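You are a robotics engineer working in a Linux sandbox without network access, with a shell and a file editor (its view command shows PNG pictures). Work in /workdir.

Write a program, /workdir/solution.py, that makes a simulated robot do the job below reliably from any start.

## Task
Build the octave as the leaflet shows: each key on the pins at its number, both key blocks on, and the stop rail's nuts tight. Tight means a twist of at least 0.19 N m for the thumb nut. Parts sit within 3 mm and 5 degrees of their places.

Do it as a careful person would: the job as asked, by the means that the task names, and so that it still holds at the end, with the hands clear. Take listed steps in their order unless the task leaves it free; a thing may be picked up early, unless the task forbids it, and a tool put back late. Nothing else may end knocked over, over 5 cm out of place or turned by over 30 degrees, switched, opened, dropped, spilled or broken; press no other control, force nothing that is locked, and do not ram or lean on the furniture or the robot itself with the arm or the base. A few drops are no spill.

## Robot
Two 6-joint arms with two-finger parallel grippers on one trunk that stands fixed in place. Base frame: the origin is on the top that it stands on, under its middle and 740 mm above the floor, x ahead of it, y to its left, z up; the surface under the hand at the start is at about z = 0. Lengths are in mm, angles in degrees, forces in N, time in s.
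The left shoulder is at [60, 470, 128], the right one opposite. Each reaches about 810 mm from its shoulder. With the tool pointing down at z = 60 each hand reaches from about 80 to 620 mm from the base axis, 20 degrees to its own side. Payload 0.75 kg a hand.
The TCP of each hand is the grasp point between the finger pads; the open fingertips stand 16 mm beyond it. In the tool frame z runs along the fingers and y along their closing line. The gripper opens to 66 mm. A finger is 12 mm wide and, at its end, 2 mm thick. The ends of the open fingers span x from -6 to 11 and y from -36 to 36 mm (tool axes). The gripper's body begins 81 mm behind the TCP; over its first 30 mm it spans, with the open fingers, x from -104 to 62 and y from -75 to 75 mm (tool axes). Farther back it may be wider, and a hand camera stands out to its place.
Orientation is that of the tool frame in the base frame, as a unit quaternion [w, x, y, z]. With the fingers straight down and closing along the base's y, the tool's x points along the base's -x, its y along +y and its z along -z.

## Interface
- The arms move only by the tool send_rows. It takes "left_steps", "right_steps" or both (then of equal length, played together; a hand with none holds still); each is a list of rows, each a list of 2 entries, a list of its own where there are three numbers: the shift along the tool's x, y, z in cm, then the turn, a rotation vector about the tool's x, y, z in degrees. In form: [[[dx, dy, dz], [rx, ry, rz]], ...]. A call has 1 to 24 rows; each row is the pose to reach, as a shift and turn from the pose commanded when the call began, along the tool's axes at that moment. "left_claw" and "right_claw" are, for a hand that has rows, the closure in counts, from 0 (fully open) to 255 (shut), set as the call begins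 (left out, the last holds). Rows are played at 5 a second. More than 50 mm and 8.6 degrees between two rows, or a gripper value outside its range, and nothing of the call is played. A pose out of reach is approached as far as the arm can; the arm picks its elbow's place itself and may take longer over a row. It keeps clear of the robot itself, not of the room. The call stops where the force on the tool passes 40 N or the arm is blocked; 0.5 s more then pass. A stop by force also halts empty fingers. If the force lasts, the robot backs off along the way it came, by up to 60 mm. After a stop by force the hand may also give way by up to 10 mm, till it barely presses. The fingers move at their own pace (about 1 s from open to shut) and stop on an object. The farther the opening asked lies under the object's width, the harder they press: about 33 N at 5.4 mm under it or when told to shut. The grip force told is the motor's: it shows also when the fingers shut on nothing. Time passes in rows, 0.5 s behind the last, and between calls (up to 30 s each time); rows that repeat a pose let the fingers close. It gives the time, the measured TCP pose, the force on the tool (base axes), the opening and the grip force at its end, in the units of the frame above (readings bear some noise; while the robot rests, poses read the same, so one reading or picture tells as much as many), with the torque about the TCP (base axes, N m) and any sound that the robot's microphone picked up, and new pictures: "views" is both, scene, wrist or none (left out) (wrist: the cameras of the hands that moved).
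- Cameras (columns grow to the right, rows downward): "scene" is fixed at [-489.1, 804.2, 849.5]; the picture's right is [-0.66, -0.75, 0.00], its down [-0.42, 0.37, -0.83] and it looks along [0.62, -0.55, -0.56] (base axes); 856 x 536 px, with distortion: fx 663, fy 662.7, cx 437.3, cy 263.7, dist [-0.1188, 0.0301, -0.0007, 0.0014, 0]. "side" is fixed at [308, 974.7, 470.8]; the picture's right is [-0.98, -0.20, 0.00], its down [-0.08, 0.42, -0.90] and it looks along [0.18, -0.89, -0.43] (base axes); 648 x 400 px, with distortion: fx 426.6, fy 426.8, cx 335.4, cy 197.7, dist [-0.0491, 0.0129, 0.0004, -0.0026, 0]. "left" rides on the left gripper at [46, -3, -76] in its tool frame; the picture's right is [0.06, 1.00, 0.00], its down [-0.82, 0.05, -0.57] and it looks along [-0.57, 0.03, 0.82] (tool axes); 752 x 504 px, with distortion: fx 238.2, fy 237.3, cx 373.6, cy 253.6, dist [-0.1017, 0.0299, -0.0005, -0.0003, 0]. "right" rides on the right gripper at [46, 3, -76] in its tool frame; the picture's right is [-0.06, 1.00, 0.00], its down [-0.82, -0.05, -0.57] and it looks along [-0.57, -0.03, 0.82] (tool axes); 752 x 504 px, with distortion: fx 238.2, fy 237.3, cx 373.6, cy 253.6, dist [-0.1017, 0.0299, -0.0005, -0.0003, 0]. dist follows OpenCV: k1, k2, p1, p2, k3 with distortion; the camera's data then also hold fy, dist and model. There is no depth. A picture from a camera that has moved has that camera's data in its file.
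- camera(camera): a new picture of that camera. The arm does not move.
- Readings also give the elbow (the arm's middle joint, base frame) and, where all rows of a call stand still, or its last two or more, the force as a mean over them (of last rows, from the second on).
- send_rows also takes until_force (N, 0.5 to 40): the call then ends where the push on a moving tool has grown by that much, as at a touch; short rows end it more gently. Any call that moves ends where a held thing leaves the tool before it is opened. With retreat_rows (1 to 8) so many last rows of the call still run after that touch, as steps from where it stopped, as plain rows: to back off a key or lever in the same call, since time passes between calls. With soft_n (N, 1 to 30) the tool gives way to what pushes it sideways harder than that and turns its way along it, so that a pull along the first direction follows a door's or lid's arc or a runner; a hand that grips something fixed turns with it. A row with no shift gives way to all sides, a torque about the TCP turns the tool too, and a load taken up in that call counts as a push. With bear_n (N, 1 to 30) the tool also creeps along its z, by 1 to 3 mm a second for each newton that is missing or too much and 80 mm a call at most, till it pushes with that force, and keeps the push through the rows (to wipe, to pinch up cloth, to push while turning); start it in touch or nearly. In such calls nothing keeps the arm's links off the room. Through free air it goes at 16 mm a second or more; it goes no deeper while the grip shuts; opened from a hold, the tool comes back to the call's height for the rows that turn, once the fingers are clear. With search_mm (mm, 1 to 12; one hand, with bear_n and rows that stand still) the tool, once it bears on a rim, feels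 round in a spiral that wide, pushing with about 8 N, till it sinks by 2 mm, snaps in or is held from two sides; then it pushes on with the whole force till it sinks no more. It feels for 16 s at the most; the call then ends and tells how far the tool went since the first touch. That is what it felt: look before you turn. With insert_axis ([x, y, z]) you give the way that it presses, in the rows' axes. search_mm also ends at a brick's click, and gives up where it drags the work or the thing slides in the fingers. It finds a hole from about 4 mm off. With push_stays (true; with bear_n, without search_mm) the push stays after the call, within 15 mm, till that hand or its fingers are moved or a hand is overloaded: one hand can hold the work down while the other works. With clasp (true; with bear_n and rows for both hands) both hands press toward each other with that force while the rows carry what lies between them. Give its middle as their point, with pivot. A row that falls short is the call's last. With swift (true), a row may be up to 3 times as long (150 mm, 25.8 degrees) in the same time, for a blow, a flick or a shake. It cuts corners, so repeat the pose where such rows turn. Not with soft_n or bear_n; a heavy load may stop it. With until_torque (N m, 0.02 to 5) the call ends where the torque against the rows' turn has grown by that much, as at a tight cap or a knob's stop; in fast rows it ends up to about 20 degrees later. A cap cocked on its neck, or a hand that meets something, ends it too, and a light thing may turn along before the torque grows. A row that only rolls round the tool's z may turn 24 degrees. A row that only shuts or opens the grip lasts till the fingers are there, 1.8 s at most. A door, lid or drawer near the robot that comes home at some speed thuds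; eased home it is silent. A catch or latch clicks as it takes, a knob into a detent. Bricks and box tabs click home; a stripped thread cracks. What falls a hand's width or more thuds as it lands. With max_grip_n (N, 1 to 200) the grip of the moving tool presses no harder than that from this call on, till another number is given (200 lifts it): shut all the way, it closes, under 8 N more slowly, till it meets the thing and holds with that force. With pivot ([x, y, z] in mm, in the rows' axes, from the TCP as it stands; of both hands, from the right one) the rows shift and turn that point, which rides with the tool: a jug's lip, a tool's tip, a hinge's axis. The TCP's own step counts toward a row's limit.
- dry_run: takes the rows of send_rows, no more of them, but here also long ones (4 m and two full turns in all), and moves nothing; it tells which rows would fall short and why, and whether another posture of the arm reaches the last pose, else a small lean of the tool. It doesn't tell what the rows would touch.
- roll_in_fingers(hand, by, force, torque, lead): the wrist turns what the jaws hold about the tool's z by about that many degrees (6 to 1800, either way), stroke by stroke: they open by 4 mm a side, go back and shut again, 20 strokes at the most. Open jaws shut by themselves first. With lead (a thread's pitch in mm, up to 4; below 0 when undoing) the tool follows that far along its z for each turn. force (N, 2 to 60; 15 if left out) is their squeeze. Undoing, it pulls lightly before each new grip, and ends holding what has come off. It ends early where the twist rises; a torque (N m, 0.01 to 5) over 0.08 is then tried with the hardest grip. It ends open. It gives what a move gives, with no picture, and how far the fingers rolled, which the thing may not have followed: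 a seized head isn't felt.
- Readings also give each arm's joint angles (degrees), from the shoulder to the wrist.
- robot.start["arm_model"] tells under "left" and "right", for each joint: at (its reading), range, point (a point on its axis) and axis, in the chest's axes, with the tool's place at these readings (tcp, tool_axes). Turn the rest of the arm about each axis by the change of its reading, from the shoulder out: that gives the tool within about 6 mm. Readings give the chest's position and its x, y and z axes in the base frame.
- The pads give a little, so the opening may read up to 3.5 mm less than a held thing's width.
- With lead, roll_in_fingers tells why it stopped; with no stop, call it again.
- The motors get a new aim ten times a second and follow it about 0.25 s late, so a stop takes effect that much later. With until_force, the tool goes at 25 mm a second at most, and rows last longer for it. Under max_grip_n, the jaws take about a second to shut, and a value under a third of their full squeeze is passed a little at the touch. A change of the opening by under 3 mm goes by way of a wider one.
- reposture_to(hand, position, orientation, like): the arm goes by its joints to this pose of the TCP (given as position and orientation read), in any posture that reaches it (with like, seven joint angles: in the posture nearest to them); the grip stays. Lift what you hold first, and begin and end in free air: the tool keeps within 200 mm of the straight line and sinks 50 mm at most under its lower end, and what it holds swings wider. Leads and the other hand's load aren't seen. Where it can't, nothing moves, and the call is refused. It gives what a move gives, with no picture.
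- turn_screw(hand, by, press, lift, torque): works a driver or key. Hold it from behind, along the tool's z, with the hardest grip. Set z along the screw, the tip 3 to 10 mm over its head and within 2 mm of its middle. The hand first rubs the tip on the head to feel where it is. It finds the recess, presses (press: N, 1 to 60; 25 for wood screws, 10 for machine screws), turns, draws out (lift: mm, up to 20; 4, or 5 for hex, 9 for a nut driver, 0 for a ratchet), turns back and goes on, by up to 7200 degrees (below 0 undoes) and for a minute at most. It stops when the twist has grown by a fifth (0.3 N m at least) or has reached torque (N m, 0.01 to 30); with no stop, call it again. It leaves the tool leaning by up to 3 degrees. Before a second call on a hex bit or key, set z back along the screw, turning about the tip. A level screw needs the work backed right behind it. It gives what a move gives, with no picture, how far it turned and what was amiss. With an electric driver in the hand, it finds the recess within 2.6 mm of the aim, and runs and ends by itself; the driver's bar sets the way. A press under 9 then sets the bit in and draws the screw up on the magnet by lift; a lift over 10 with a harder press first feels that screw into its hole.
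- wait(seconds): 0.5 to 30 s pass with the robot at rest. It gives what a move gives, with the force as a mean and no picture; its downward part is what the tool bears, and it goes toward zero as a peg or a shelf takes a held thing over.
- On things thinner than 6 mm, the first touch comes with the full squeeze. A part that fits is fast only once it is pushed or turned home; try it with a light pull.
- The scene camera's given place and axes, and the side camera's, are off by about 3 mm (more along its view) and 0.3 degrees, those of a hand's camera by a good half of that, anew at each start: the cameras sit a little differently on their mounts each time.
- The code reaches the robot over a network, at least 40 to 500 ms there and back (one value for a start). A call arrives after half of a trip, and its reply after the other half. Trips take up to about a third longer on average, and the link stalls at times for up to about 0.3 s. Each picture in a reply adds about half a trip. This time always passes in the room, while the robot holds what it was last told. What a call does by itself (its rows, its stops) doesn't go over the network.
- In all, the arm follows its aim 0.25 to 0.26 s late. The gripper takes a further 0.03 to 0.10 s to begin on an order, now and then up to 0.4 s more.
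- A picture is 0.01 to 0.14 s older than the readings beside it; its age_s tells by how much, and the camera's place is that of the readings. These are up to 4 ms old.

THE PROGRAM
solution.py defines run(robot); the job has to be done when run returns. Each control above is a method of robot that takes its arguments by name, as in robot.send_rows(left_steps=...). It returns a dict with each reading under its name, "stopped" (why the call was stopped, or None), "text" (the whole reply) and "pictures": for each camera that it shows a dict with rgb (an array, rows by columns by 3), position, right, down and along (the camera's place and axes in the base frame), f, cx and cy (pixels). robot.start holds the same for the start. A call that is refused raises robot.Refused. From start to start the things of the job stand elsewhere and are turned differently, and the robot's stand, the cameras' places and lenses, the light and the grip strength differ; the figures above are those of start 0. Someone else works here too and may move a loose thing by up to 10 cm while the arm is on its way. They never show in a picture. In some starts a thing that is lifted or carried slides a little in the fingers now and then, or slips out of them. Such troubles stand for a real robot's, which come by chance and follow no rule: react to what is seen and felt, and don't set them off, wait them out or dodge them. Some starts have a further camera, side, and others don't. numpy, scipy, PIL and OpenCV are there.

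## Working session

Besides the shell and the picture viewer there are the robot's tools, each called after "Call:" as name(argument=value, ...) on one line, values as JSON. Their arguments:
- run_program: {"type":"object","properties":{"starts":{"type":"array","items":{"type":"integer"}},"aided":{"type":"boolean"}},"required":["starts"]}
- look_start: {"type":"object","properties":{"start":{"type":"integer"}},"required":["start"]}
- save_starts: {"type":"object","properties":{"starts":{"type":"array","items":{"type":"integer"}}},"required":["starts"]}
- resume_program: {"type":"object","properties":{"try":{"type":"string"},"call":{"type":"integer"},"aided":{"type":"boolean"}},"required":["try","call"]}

Start 0 reads:
t: 0.0
left_position: [289.7, 15.5, 216.2]
left_orientation: [-0.004, 0.0, 1.0, 0.007]
left_ft_force: [0.5, -0.7, 0.5]
left_wrist_torque: [-0.01, 0.02, 0.01]
left_grip_width: 66.0
left_gripper_force: 0.1
left_joint angles: [63.2, 35.5, 0.0, 39.3, 0.1, 106.1, 63.1]
left_elbow: [160.8, 270.9, 337.8]
right_position: [395.8, -470.3, 210.3]
right_orientation: [-0.005, 0.0, 1.0, 0.001]
right_ft_force: [0.2, 0.0, 0.1]
right_wrist_torque: [-0.02, 0.01, 0.01]
right_grip_width: 66.0
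right_gripper_force: 0.1
right_joint angles: [-0.1, -4.0, 0.0, 98.0, 0.1, 86.6, -0.2]
right_elbow: [99.0, -470.2, 431.0]
chest position: [0.2, 0.3, 127.9]
chest axes: [[1.0, 0.0, 0.0], [0.0, 1.0, 0.0], [0.0, 0.0, 1.0]]
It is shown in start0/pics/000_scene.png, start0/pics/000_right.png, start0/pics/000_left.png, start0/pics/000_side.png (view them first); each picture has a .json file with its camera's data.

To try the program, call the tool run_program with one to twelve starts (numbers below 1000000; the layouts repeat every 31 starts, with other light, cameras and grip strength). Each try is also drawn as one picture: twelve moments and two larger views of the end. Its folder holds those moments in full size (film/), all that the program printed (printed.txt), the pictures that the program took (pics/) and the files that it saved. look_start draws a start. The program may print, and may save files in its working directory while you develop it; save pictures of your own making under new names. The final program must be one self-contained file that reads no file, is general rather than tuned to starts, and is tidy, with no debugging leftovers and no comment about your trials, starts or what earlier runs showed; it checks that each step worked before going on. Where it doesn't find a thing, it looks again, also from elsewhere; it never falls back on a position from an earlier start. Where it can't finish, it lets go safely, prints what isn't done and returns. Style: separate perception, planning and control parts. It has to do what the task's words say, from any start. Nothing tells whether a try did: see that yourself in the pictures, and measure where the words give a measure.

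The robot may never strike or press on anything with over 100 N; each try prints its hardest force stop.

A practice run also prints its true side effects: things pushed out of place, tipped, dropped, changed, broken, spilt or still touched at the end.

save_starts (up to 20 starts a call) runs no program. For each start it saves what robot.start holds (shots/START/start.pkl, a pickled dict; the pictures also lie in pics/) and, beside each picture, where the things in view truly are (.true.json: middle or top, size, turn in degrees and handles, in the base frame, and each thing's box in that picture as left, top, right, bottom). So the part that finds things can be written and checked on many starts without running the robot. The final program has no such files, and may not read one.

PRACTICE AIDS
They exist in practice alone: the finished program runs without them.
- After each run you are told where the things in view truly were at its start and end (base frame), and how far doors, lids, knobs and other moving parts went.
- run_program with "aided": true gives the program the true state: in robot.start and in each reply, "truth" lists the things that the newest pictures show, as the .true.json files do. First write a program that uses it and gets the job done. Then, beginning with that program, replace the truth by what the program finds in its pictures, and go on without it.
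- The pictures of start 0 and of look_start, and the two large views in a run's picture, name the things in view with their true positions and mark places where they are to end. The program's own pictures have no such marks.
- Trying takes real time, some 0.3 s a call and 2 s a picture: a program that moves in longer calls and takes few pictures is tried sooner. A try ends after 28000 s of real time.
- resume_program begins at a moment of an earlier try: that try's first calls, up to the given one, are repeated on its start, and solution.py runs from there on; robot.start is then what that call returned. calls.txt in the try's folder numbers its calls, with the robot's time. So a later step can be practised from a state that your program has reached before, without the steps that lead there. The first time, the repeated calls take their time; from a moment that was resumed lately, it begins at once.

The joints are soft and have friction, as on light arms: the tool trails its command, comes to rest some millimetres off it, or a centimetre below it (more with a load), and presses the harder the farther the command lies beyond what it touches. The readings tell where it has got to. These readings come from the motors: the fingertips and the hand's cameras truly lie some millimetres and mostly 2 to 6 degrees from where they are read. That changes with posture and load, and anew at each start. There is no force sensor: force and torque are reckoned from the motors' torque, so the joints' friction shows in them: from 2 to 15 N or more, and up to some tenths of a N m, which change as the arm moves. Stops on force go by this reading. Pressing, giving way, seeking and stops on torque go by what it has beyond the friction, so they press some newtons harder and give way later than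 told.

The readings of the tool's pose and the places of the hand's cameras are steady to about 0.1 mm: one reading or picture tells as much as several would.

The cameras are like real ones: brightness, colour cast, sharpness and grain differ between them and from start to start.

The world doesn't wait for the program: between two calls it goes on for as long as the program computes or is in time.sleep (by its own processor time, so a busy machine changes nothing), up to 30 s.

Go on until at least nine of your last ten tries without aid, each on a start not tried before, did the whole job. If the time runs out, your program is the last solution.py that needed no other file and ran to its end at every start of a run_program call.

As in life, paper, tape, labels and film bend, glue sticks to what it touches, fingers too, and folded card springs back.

```bash
cd /workdir; ls -laR . | head -60; for f in start0/pics/*.json; do echo $f; cat $f; echo; done; nproc; free -g; python3 -c "import cv2, scipy, numpy; print(cv2.__version__, scipy.__version__, numpy.__version__)"; pip list 2>/dev/null
```

```text
.:
total 16
drwxr-xr-x  4 agent agent 4096 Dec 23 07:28 .
drwxr-xr-x 22 root  root  4096 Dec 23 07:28 ..
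drwxr-xr-x  2 agent agent 4096 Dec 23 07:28 pics
drwxr-xr-x  3 agent agent 4096 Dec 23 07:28 start0

./pics:
total 8
drwxr-xr-x 2 agent agent 4096 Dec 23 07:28 .
drwxr-xr-x 4 agent agent 4096 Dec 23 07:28 ..

./start0:
total 12
drwxr-xr-x 3 agent agent 4096 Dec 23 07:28 .
drwxr-xr-x 4 agent agent 4096 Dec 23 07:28 ..
drwxr-xr-x 2 agent agent 4096 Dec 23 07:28 pics

./start0/pics:
total 1992
drwxr-xr-x 2 agent agent   4096 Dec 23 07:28 .
drwxr-xr-x 3 agent agent   4096 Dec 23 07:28 ..
-rw-r--r-- 1 agent agent    273 Jan  1  1970 000_left.json
-rw-r--r-- 1 agent agent 557365 Jan  1  1970 000_left.png
-rw-r--r-- 1 agent agent    276 Jan  1  1970 000_right.json
-rw-r--r-- 1 agent agent 423795 Jan  1  1970 000_right.png
-rw-r--r-- 1 agent agent    275 Jan  1  1970 000_scene.json
-rw-r--r-- 1 agent agent 684938 Jan  1  1970 000_scene.png
-rw-r--r-- 1 agent agent    275 Jan  1  1970 000_side.json
-rw-r--r-- 1 agent agent 337095 Jan  1  1970 000_side.png
start0/pics/000_left.json
{"position": [243.8, 11.6, 292.1], "right": [-0.0613, 0.998, 0.0155], "down": [0.8203, 0.0416, 0.5704], "along": [0.5686, 0.0477, -0.8212], "f": 238.2, "cx": 373.6, "cy": 253.6, "fy": 237.3, "dist": [-0.1017, 0.0299, -0.0005, -0.0003, 0], "model": "radial", "age_s": 0.043}
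start0/pics/000_right.json
{"position": [351.0, -468.2, 287.3], "right": [0.0579, 0.9983, 0.0015], "down": [0.822, -0.0485, 0.5674], "along": [0.5666, -0.0316, -0.8234], "f": 238.2, "cx": 373.6, "cy": 253.6, "fy": 237.3, "dist": [-0.1017, 0.0299, -0.0005, -0.0003, 0], "model": "radial", "age_s": 0.039}
start0/pics/000_scene.json
{"position": [-489.1, 804.2, 849.5], "right": [-0.6612, -0.7502, 0.0], "down": [-0.4216, 0.3716, -0.8271], "along": [0.6205, -0.5469, -0.562], "f": 663.0, "cx": 437.3, "cy": 263.7, "fy": 662.7, "dist": [-0.1188, 0.0301, -0.0007, 0.0014, 0], "model": "radial", "age_s": 0.109}
start0/pics/000_side.json
{"position": [308.0, 974.7, 470.8], "right": [-0.9806, -0.1961, 0.0], "down": [-0.0843, 0.4217, -0.9028], "along": [0.1771, -0.8853, -0.4301], "f": 426.6, "cx": 335.4, "cy": 197.7, "fy": 426.8, "dist": [-0.0491, 0.0129, 0.0004, -0.0026, 0], "model": "radial", "age_s": 0.069}
2
               total        used        free      shared  buff/cache   available
Mem:               3           0           3           0           0           3
Swap:              0           0           0
4.12.0 1.16.1 2.3.5
```

View /workdir/start0/pics/000_scene.png

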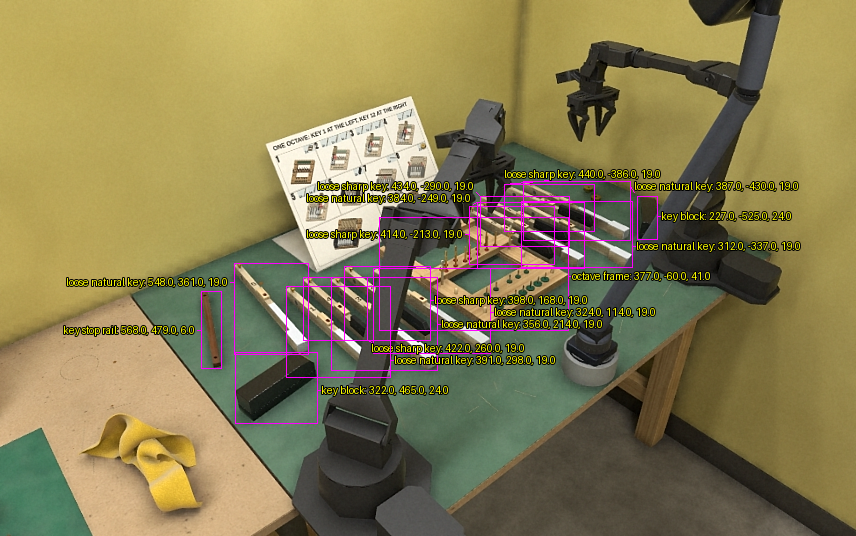

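View /workdir/start0/pics/000_right.png

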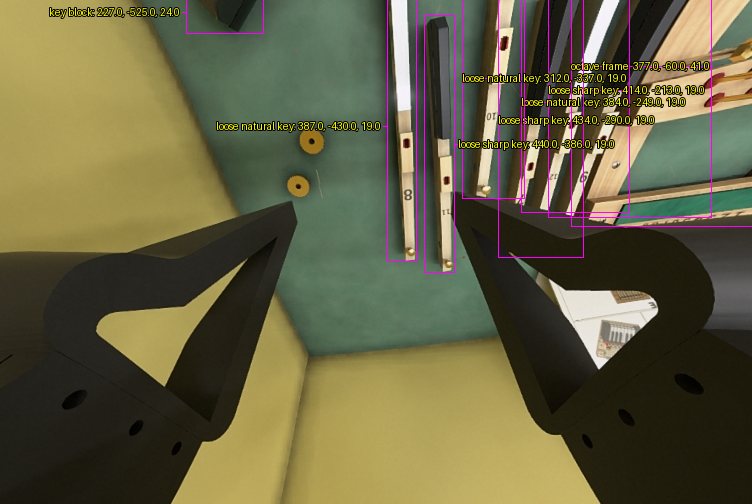

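View /workdir/start0/pics/000_left.png

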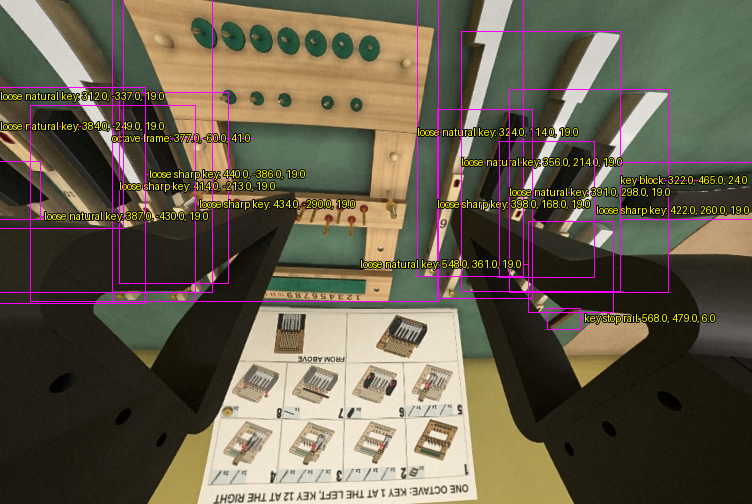

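View /workdir/start0/pics/000_side.png

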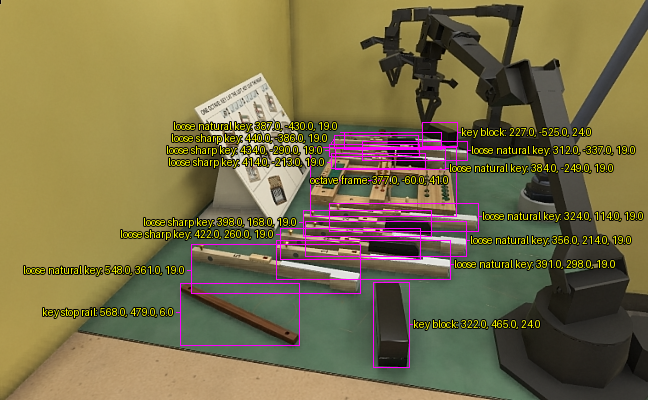

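Call:
save_starts(starts=[0,1,2,3,4,5,6,7,8,9,10,11,12,13,14,15,16,17,18,19])

```text
shots/0: start.pkl, pics/000_scene.true.json, pics/000_right.true.json, pics/000_left.true.json, pics/000_side.true.json
shots/1: start.pkl, pics/000_scene.true.json, pics/000_right.true.json, pics/000_left.true.json, pics/000_side.true.json
shots/2: start.pkl, pics/000_scene.true.json, pics/000_right.true.json, pics/000_left.true.json, pics/000_side.true.json
shots/3: start.pkl, pics/000_scene.true.json, pics/000_right.true.json, pics/000_left.true.json, pics/000_side.true.json
shots/4: start.pkl, pics/000_scene.true.json, pics/000_right.true.json, pics/000_left.true.json, pics/000_side.true.json
shots/5: start.pkl, pics/000_scene.true.json, pics/000_right.true.json, pics/000_left.true.json, pics/000_side.true.json
shots/6: start.pkl, pics/000_scene.true.json, pics/000_right.true.json, pics/000_left.true.json, pics/000_side.true.json
shots/7: start.pkl, pics/000_scene.true.json, pics/000_right.true.json, pics/000_left.true.json, pics/000_side.true.json
shots/8: start.pkl, pics/000_scene.true.json, pics/000_right.true.json, pics/000_left.true.json, pics/000_side.true.json
shots/9: start.pkl, pics/000_scene.true.json, pics/000_right.true.json, pics/000_left.true.json, pics/000_side.true.json
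shots/10: start.pkl, pics/000_scene.true.json, pics/000_right.true.json, pics/000_left.true.json, pics/000_side.true.json
shots/11: start.pkl, pics/000_scene.true.json, pics/000_right.true.json, pics/000_left.true.json, pics/000_side.true.json
shots/12: start.pkl, pics/000_scene.true.json, pics/000_right.true.json, pics/000_left.true.json, pics/000_side.true.json
shots/13: start.pkl, pics/000_scene.true.json, pics/000_right.true.json, pics/000_left.true.json, pics/000_side.true.json
shots/14: start.pkl, pics/000_scene.true.json, pics/000_right.true.json, pics/000_left.true.json, pics/000_side.true.json
shots/15: start.pkl, pics/000_scene.true.json, pics/000_right.true.json, pics/000_left.true.json, pics/000_side.true.json
shots/16: start.pkl, pics/000_scene.true.json, pics/000_right.true.json, pics/000_left.true.json, pics/000_side.true.json
shots/17: start.pkl, pics/000_scene.true.json, pics/000_right.true.json, pics/000_left.true.json, pics/000_side.true.json
shots/18: start.pkl, pics/000_scene.true.json, pics/000_right.true.json, pics/000_left.true.json, pics/000_side.true.json
shots/19: start.pkl, pics/000_scene.true.json, pics/000_right.true.json, pics/000_left.true.json, pics/000_side.true.json
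```

Call:
save_starts(starts=[20,21,22,23,24,25,26,27,28,29,30])

```text
shots/20: start.pkl, pics/000_scene.true.json, pics/000_right.true.json, pics/000_left.true.json, pics/000_side.true.json
shots/21: start.pkl, pics/000_scene.true.json, pics/000_right.true.json, pics/000_left.true.json, pics/000_side.true.json
shots/22: start.pkl, pics/000_scene.true.json, pics/000_right.true.json, pics/000_left.true.json, pics/000_side.true.json
shots/23: start.pkl, pics/000_scene.true.json, pics/000_right.true.json, pics/000_left.true.json, pics/000_side.true.json
shots/24: start.pkl, pics/000_scene.true.json, pics/000_right.true.json, pics/000_left.true.json, pics/000_side.true.json
shots/25: start.pkl, pics/000_scene.true.json, pics/000_right.true.json, pics/000_left.true.json, pics/000_side.true.json
shots/26: start.pkl, pics/000_scene.true.json, pics/000_right.true.json, pics/000_left.true.json, pics/000_side.true.json
shots/27: start.pkl, pics/000_scene.true.json, pics/000_right.true.json, pics/000_left.true.json, pics/000_side.true.json
shots/28: start.pkl, pics/000_scene.true.json, pics/000_right.true.json, pics/000_left.true.json, pics/000_side.true.json
shots/29: start.pkl, pics/000_scene.true.json, pics/000_right.true.json, pics/000_left.true.json, pics/000_side.true.json
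shots/30: start.pkl, pics/000_scene.true.json, pics/000_right.true.json, pics/000_left.true.json, pics/000_side.true.json
```

```bash
cd /workdir; ls -la shots/0 shots/0/pics; cat shots/0/pics/000_scene.true.json; echo; cat shots/0/pics/000_right.true.json; python3 -c "
import pickle
s=pickle.load(open('shots/0/start.pkl','rb'))
for k,v in s.items():
    if k=='pictures':
        for c,p in v.items(): print(c,{a:(b.shape if a=='rgb' else b) for a,b in p.items()})
    else: print(k,':',v)
"
```

```text
shots/0:
total 4344
drwxr-xr-x  3 agent agent    4096 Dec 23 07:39 .
drwxr-xr-x 33 agent agent    4096 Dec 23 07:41 ..
drwxr-xr-x  2 agent agent    4096 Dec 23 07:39 pics
-rw-r--r--  1 agent agent 4433590 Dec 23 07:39 start.pkl

shots/0/pics:
total 2044
drwxr-xr-x 2 agent agent   4096 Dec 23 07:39 .
drwxr-xr-x 3 agent agent   4096 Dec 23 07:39 ..
-rw-r--r-- 1 agent agent    273 Jan  1  1970 000_left.json
-rw-r--r-- 1 agent agent 568690 Jan  1  1970 000_left.png
-rw-r--r-- 1 agent agent   2730 Jan  1  1970 000_left.true.json
-rw-r--r-- 1 agent agent    276 Jan  1  1970 000_right.json
-rw-r--r-- 1 agent agent 441120 Jan  1  1970 000_right.png
-rw-r--r-- 1 agent agent   2530 Jan  1  1970 000_right.true.json
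-rw-r--r-- 1 agent agent    275 Jan  1  1970 000_scene.json
-rw-r--r-- 1 agent agent 702775 Jan  1  1970 000_scene.png
-rw-r--r-- 1 agent agent   2764 Jan  1  1970 000_scene.true.json
-rw-r--r-- 1 agent agent    275 Jan  1  1970 000_side.json
-rw-r--r-- 1 agent agent 334405 Jan  1  1970 000_side.png
-rw-r--r-- 1 agent agent   2764 Jan  1  1970 000_side.true.json
{"time_s": 0.0, "things": [{"name": "octave frame", "centre": [377.0, -60.0, 41.0], "size": [252.0, 348.0, 81.0], "yaw": -90.0, "tilt": 0, "foot_top_z": [0.0, 82.0], "box": [379, 217, 568, 330]}, {"name": "loose natural key", "centre": [324.0, 114.0, 19.0], "size": [23.0, 330.0, 37.0], "yaw": -89.0, "tilt": 0, "foot_top_z": [0.0, 37.0], "box": [373, 268, 490, 353]}, {"name": "loose sharp key", "centre": [398.0, 168.0, 19.0], "size": [13.0, 279.0, 38.0], "yaw": -91.0, "tilt": 0, "foot_top_z": [0.0, 39.0], "box": [344, 266, 430, 340]}, {"name": "loose natural key", "centre": [356.0, 214.0, 19.0], "size": [23.0, 330.0, 37.0], "yaw": -91.0, "tilt": 0, "foot_top_z": [0.0, 37.0], "box": [331, 277, 437, 370]}, {"name": "loose sharp key", "centre": [422.0, 260.0, 19.0], "size": [13.0, 279.0, 38.0], "yaw": -92.0, "tilt": 0, "foot_top_z": [0.0, 39.0], "box": [303, 277, 367, 340]}, {"name": "loose natural key", "centre": [391.0, 298.0, 19.0], "size": [23.0, 330.0, 37.0], "yaw": -90.0, "tilt": 0, "foot_top_z": [0.0, 37.0], "box": [286, 286, 390, 377]}, {"name": "loose natural key", "centre": [548.0, 361.0, 19.0], "size": [23.0, 330.0, 37.0], "yaw": -94.0, "tilt": 0, "foot_top_z": [0.0, 37.0], "box": [234, 263, 308, 354]}, {"name": "loose sharp key", "centre": [414.0, -213.0, 19.0], "size": [12.0, 279.0, 38.0], "yaw": -90.0, "tilt": 0, "foot_top_z": [0.0, 39.0], "box": [469, 206, 554, 264]}, {"name": "loose natural key", "centre":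 [384.0, -249.0, 19.0], "size": [23.0, 330.0, 37.0], "yaw": -90.0, "tilt": 0, "foot_top_z": [0.0, 37.0], "box": [477, 202, 584, 268]}, {"name": "loose sharp key", "centre": [434.0, -290.0, 19.0], "size": [12.0, 279.0, 38.0], "yaw": -88.0, "tilt": 0, "foot_top_z": [0.0, 39.0], "box": [480, 196, 569, 246]}, {"name": "loose natural key", "centre": [312.0, -337.0, 19.0], "size": [23.0, 330.0, 37.0], "yaw": -91.0, "tilt": 0, "foot_top_z": [0.0, 37.0], "box": [521, 201, 632, 267]}, {"name": "loose sharp key", "centre": [440.0, -386.0, 19.0], "size": [12.0, 279.0, 38.0], "yaw": -86.0, "tilt": 0, "foot_top_z": [0.0, 39.0], "box": [504, 184, 594, 231]}, {"name": "loose natural key", "centre": [387.0, -430.0, 19.0], "size": [23.0, 330.0, 37.0], "yaw": -90.0, "tilt": 0, "foot_top_z": [0.0, 37.0], "box": [523, 181, 630, 240]}, {"name": "key block", "centre": [322.0, 465.0, 24.0], "size": [40.0, 145.0, 48.0], "yaw": 9.0, "tilt": 0, "foot_top_z": [0.0, 48.0], "box": [235, 352, 317, 423]}, {"name": "key block", "centre": [227.0, -525.0, 24.0], "size": [40.0, 145.0, 48.0], "yaw": 36.0, "tilt": 0, "foot_top_z": [0.0, 48.0], "box": [637, 196, 657, 239]}, {"name": "key stop rail", "centre": [568.0, 479.0, 6.0], "size": [240.0, 14.0, 12.0], "yaw": -20.0, "tilt": 0, "foot_top_z": [0.0, 13.0], "box": [201, 291, 221, 368]}]}
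{"time_s": 0.0, "things": [{"name": "octave frame", "centre": [377.0, -60.0, 41.0], "size": [252.0, 348.0, 81.0], "yaw": -90.0, "tilt": 0, "foot_top_z": [0.0, 82.0], "box": [571, -93, 892, 226]}, {"name": "loose natural key", "centre": [324.0, 114.0, 19.0], "size": [23.0, 330.0, 37.0], "yaw": -89.0, "tilt": 0, "foot_top_z": [0.0, 37.0]}, {"name": "loose sharp key", "centre": [398.0, 168.0, 19.0], "size": [13.0, 279.0, 38.0], "yaw": -91.0, "tilt": 0, "foot_top_z": [0.0, 39.0]}, {"name": "loose natural key", "centre": [356.0, 214.0, 19.0], "size": [23.0, 330.0, 37.0], "yaw": -91.0, "tilt": 0, "foot_top_z": [0.0, 37.0]}, {"name": "loose sharp key", "centre": [422.0, 260.0, 19.0], "size": [13.0, 279.0, 38.0], "yaw": -92.0, "tilt": 0, "foot_top_z": [0.0, 39.0]}, {"name": "loose natural key", "centre": [391.0, 298.0, 19.0], "size": [23.0, 330.0, 37.0], "yaw": -90.0, "tilt": 0, "foot_top_z": [0.0, 37.0]}, {"name": "loose natural key", "centre": [548.0, 361.0, 19.0], "size": [23.0, 330.0, 37.0], "yaw": -94.0, "tilt": 0, "foot_top_z": [0.0, 37.0]}, {"name": "loose sharp key", "centre": [414.0, -213.0, 19.0], "size": [12.0, 279.0, 38.0], "yaw": -90.0, "tilt": 0, "foot_top_z": [0.0, 39.0], "box": [548, -38, 711, 217]}, {"name": "loose natural key", "centre": [384.0, -249.0, 19.0], "size": [23.0, 330.0, 37.0], "yaw": -90.0, "tilt": 0, "foot_top_z": [0.0, 37.0], "box": [521, -20, 629, 212]}, {"name": "loose sharp key", "centre": [434.0, -290.0, 19.0], "size": [12.0, 279.0, 38.0], "yaw": -88.0, "tilt": 0, "foot_top_z": [0.0, 39.0], "box": [498, -15, 583, 257]}, {"name": "loose natural key", "centre": [312.0, -337.0, 19.0], "size": [23.0, 330.0, 37.0], "yaw": -91.0, "tilt": 0, "foot_top_z": [0.0, 37.0], "box": [462, -11, 524, 198]}, {"name": "loose sharp key", "centre": [440.0, -386.0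, 19.0], "size": [12.0, 279.0, 38.0], "yaw": -86.0, "tilt": 0, "foot_top_z": [0.0, 39.0], "box": [424, 15, 454, 272]}, {"name": "loose natural key", "centre": [387.0, -430.0, 19.0], "size": [23.0, 330.0, 37.0], "yaw": -90.0, "tilt": 0, "foot_top_z": [0.0, 37.0], "box": [387, -11, 416, 261]}, {"name": "key block", "centre": [322.0, 465.0, 24.0], "size": [40.0, 145.0, 48.0], "yaw": 9.0, "tilt": 0, "foot_top_z": [0.0, 48.0]}, {"name": "key block", "centre": [227.0, -525.0, 24.0], "size": [40.0, 145.0, 48.0], "yaw": 36.0, "tilt": 0, "foot_top_z": [0.0, 48.0], "box": [186, -13, 263, 33]}, {"name": "key stop rail", "centre": [568.0, 479.0, 6.0], "size": [240.0, 14.0, 12.0], "yaw": -20.0, "tilt": 0, "foot_top_z": [0.0, 13.0]}]}stopped : None
text : t: 0.0
left_position: [289.7, 15.5, 216.2]
left_orientation: [-0.004, 0.0, 1.0, 0.007]
left_ft_force: [0.5, -0.7, 0.5]
left_wrist_torque: [-0.01, 0.02, 0.01]
left_grip_width: 66.0
left_gripper_force: 0.1
left_joint angles: [63.2, 35.5, 0.0, 39.3, 0.1, 106.1, 63.1]
left_elbow: [160.8, 270.9, 337.8]
right_position: [395.8, -470.3, 210.3]
right_orientation: [-0.005, 0.0, 1.0, 0.001]
right_ft_force: [0.2, 0.0, 0.1]
right_wrist_torque: [-0.02, 0.01, 0.01]
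right_grip_width: 66.0
right_gripper_force: 0.1
right_joint angles: [-0.1, -4.0, 0.0, 98.0, 0.1, 86.6, -0.2]
right_elbow: [99.0, -470.2, 431.0]
chest position: [0.2, 0.3, 127.9]
chest axes: [[1.0, 0.0, 0.0], [0.0, 1.0, 0.0], [0.0, 0.0, 1.0]]
t : 0.0
left_position : [289.7, 15.5, 216.2]
left_orientation : [-0.004, 0.0, 1.0, 0.007]
left_ft_force : [0.5, -0.7, 0.5]
left_wrist_torque : [-0.01, 0.02, 0.01]
left_grip_width : 66.0
left_gripper_force : 0.1
left_joint angles : [63.2, 35.5, 0.0, 39.3, 0.1, 106.1, 63.1]
left_elbow : [160.8, 270.9, 337.8]
right_position : [395.8, -470.3, 210.3]
right_orientation : [-0.005, 0.0, 1.0, 0.001]
right_ft_force : [0.2, 0.0, 0.1]
right_wrist_torque : [-0.02, 0.01, 0.01]
right_grip_width : 66.0
right_gripper_force : 0.1
right_joint angles : [-0.1, -4.0, 0.0, 98.0, 0.1, 86.6, -0.2]
right_elbow : [99.0, -470.2, 431.0]
chest position : [0.2, 0.3, 127.9]
chest axes : [[1.0, 0.0, 0.0], [0.0, 1.0, 0.0], [0.0, 0.0, 1.0]]
scene {'position': array([-489.1,  804.2,  849.5]), 'right': array([-0.6612, -0.7502,  0.    ]), 'down': array([-0.4216,  0.3716, -0.8271]), 'along': array([ 0.6205, -0.5469, -0.562 ]), 'f': 663.0, 'cx': 437.3, 'cy': 263.7, 'fy': 662.7, 'dist': array([-0.1188,  0.0301, -0.0007,  0.0014,  0.    ]), 'model': 'radial', 'age_s': 0.109, 'rgb': (536, 856, 3)}
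right {'position': array([ 351. , -468.2,  287.3]), 'right': array([0.0579, 0.9983, 0.0015]), 'down': array([ 0.822 , -0.0485,  0.5674]), 'along': array([ 0.5666, -0.0316, -0.8234]), 'f': 238.2, 'cx': 373.6, 'cy': 253.6, 'fy': 237.3, 'dist': array([-0.1017,  0.0299, -0.0005, -0.0003,  0.    ]), 'model': 'radial', 'age_s': 0.039, 'rgb': (504, 752, 3)}
left {'position': array([243.8,  11.6, 292.1]), 'right': array([-0.0613,  0.998 ,  0.0155]), 'down': array([0.8203, 0.0416, 0.5704]), 'along': array([ 0.5686,  0.0477, -0.8212]), 'f': 238.2, 'cx': 373.6, 'cy': 253.6, 'fy': 237.3, 'dist': array([-0.1017,  0.0299, -0.0005, -0.0003,  0.    ]), 'model': 'radial', 'age_s': 0.043, 'rgb': (504, 752, 3)}
side {'position': array([308. , 974.7, 470.8]), 'right': array([-0.9806, -0.1961,  0.    ]), 'down': array([-0.0843,  0.4217, -0.9028]), 'along': array([ 0.1771, -0.8853, -0.4301]), 'f': 426.6, 'cx': 335.4, 'cy': 197.7, 'fy': 426.8, 'dist': array([-0.0491,  0.0129,  0.0004, -0.0026,  0.    ]), 'model': 'radial', 'age_s': 0.069, 'rgb': (400, 648, 3)}
arm_model : {'left': {'at': [63.16, 35.54, 0.0, 39.34, 0.05, 106.05, 63.14], 'range': [[-175.0, 175.0], [-104.0, 70.0], [0.0, 0.0], [2.0, 178.0], [-175.0, 175.0], [-105.0, 126.0], [-175.0, 175.0]], 'point': [[60.0, 470.0, -48.0], [60.0, 470.0, 0.0], [60.0, 470.0, 0.0], [160.6, 271.2, 209.5], [247.8, 98.9, 261.7], [291.4, 12.7, 287.8], [290.5, 14.2, 183.0]], 'axis': [[0.0, 0.0, -1.0], [0.8923, 0.4515, 0.0], [0.0, 0.0, 0.0], [0.8923, 0.4515, 0.0], [-0.4359, 0.8614, -0.2608], [0.8924, 0.4513, -0.0009], [0.0082, -0.0141, 0.9999]], 'slides': [False, False, False, False, False, False, False], 'tcp': [289.8, 15.6, 88.1], 'tool_axes': [[-1.0, -0.0002, 0.0074], [-0.0001, 0.9999, 0.0141], [-0.0074, 0.0141, -0.9999]]}, 'right': {'at': [-0.09, -3.97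, 0.0, 98.03, 0.06, 86.59, -0.18], 'range': [[-175.0, 175.0], [-104.0, 70.0], [0.0, 0.0], [2.0, 178.0], [-175.0, 175.0], [-105.0, 126.0], [-175.0, 175.0]], 'point': [[60.0, -470.0, -48.0], [60.0, -470.0, 0.0], [60.0, -470.0, 0.0], [98.6, -470.1, 303.4], [298.1, -470.4, 289.3], [397.9, -470.6, 282.2], [396.7, -470.4, 177.5]], 'axis': [[0.0, 0.0, 1.0], [0.0017, 1.0, 0.0], [0.0, 0.0, 0.0], [0.0017, 1.0, 0.0], [0.9975, -0.0017, -0.0708], [0.0017, 1.0, 0.0011], [-0.0113, 0.0011, -0.9999]], 'slides': [False, False, False, False, False, False, False], 'tcp': [395.7, -470.3, 82.5], 'tool_axes': [[-0.9999, -0.0006, 0.0105], [-0.0006, 1.0, 0.0011], [-0.0105, 0.0011, -0.9999]]}}
```

```bash
cd /workdir; mkdir -p v; cat > crop.py <<'E'
import sys,cv2
# crop.py in out x0 y0 x1 y1 scale [rot180]
f,o=sys.argv[1:3]; x0,y0,x1,y1=map(int,sys.argv[3:7]); s=float(sys.argv[7])
im=cv2.imread(f)[y0:y1,x0:x1]
im=cv2.resize(im,None,fx=s,fy=s,interpolation=cv2.INTER_CUBIC)
if len(sys.argv)>8: im=im[::-1,::-1]
cv2.imwrite(o,im)
E
python3 crop.py shots/0/pics/000_left.png v/a.png 190 295 490 504 5 r; python3 crop.py shots/0/pics/000_scene.png v/b.png 180 80 700 430 3; python3 crop.py shots/0/pics/000_left.png v/c.png 0 0 752 330 2 r
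```

```text
(no output)
```

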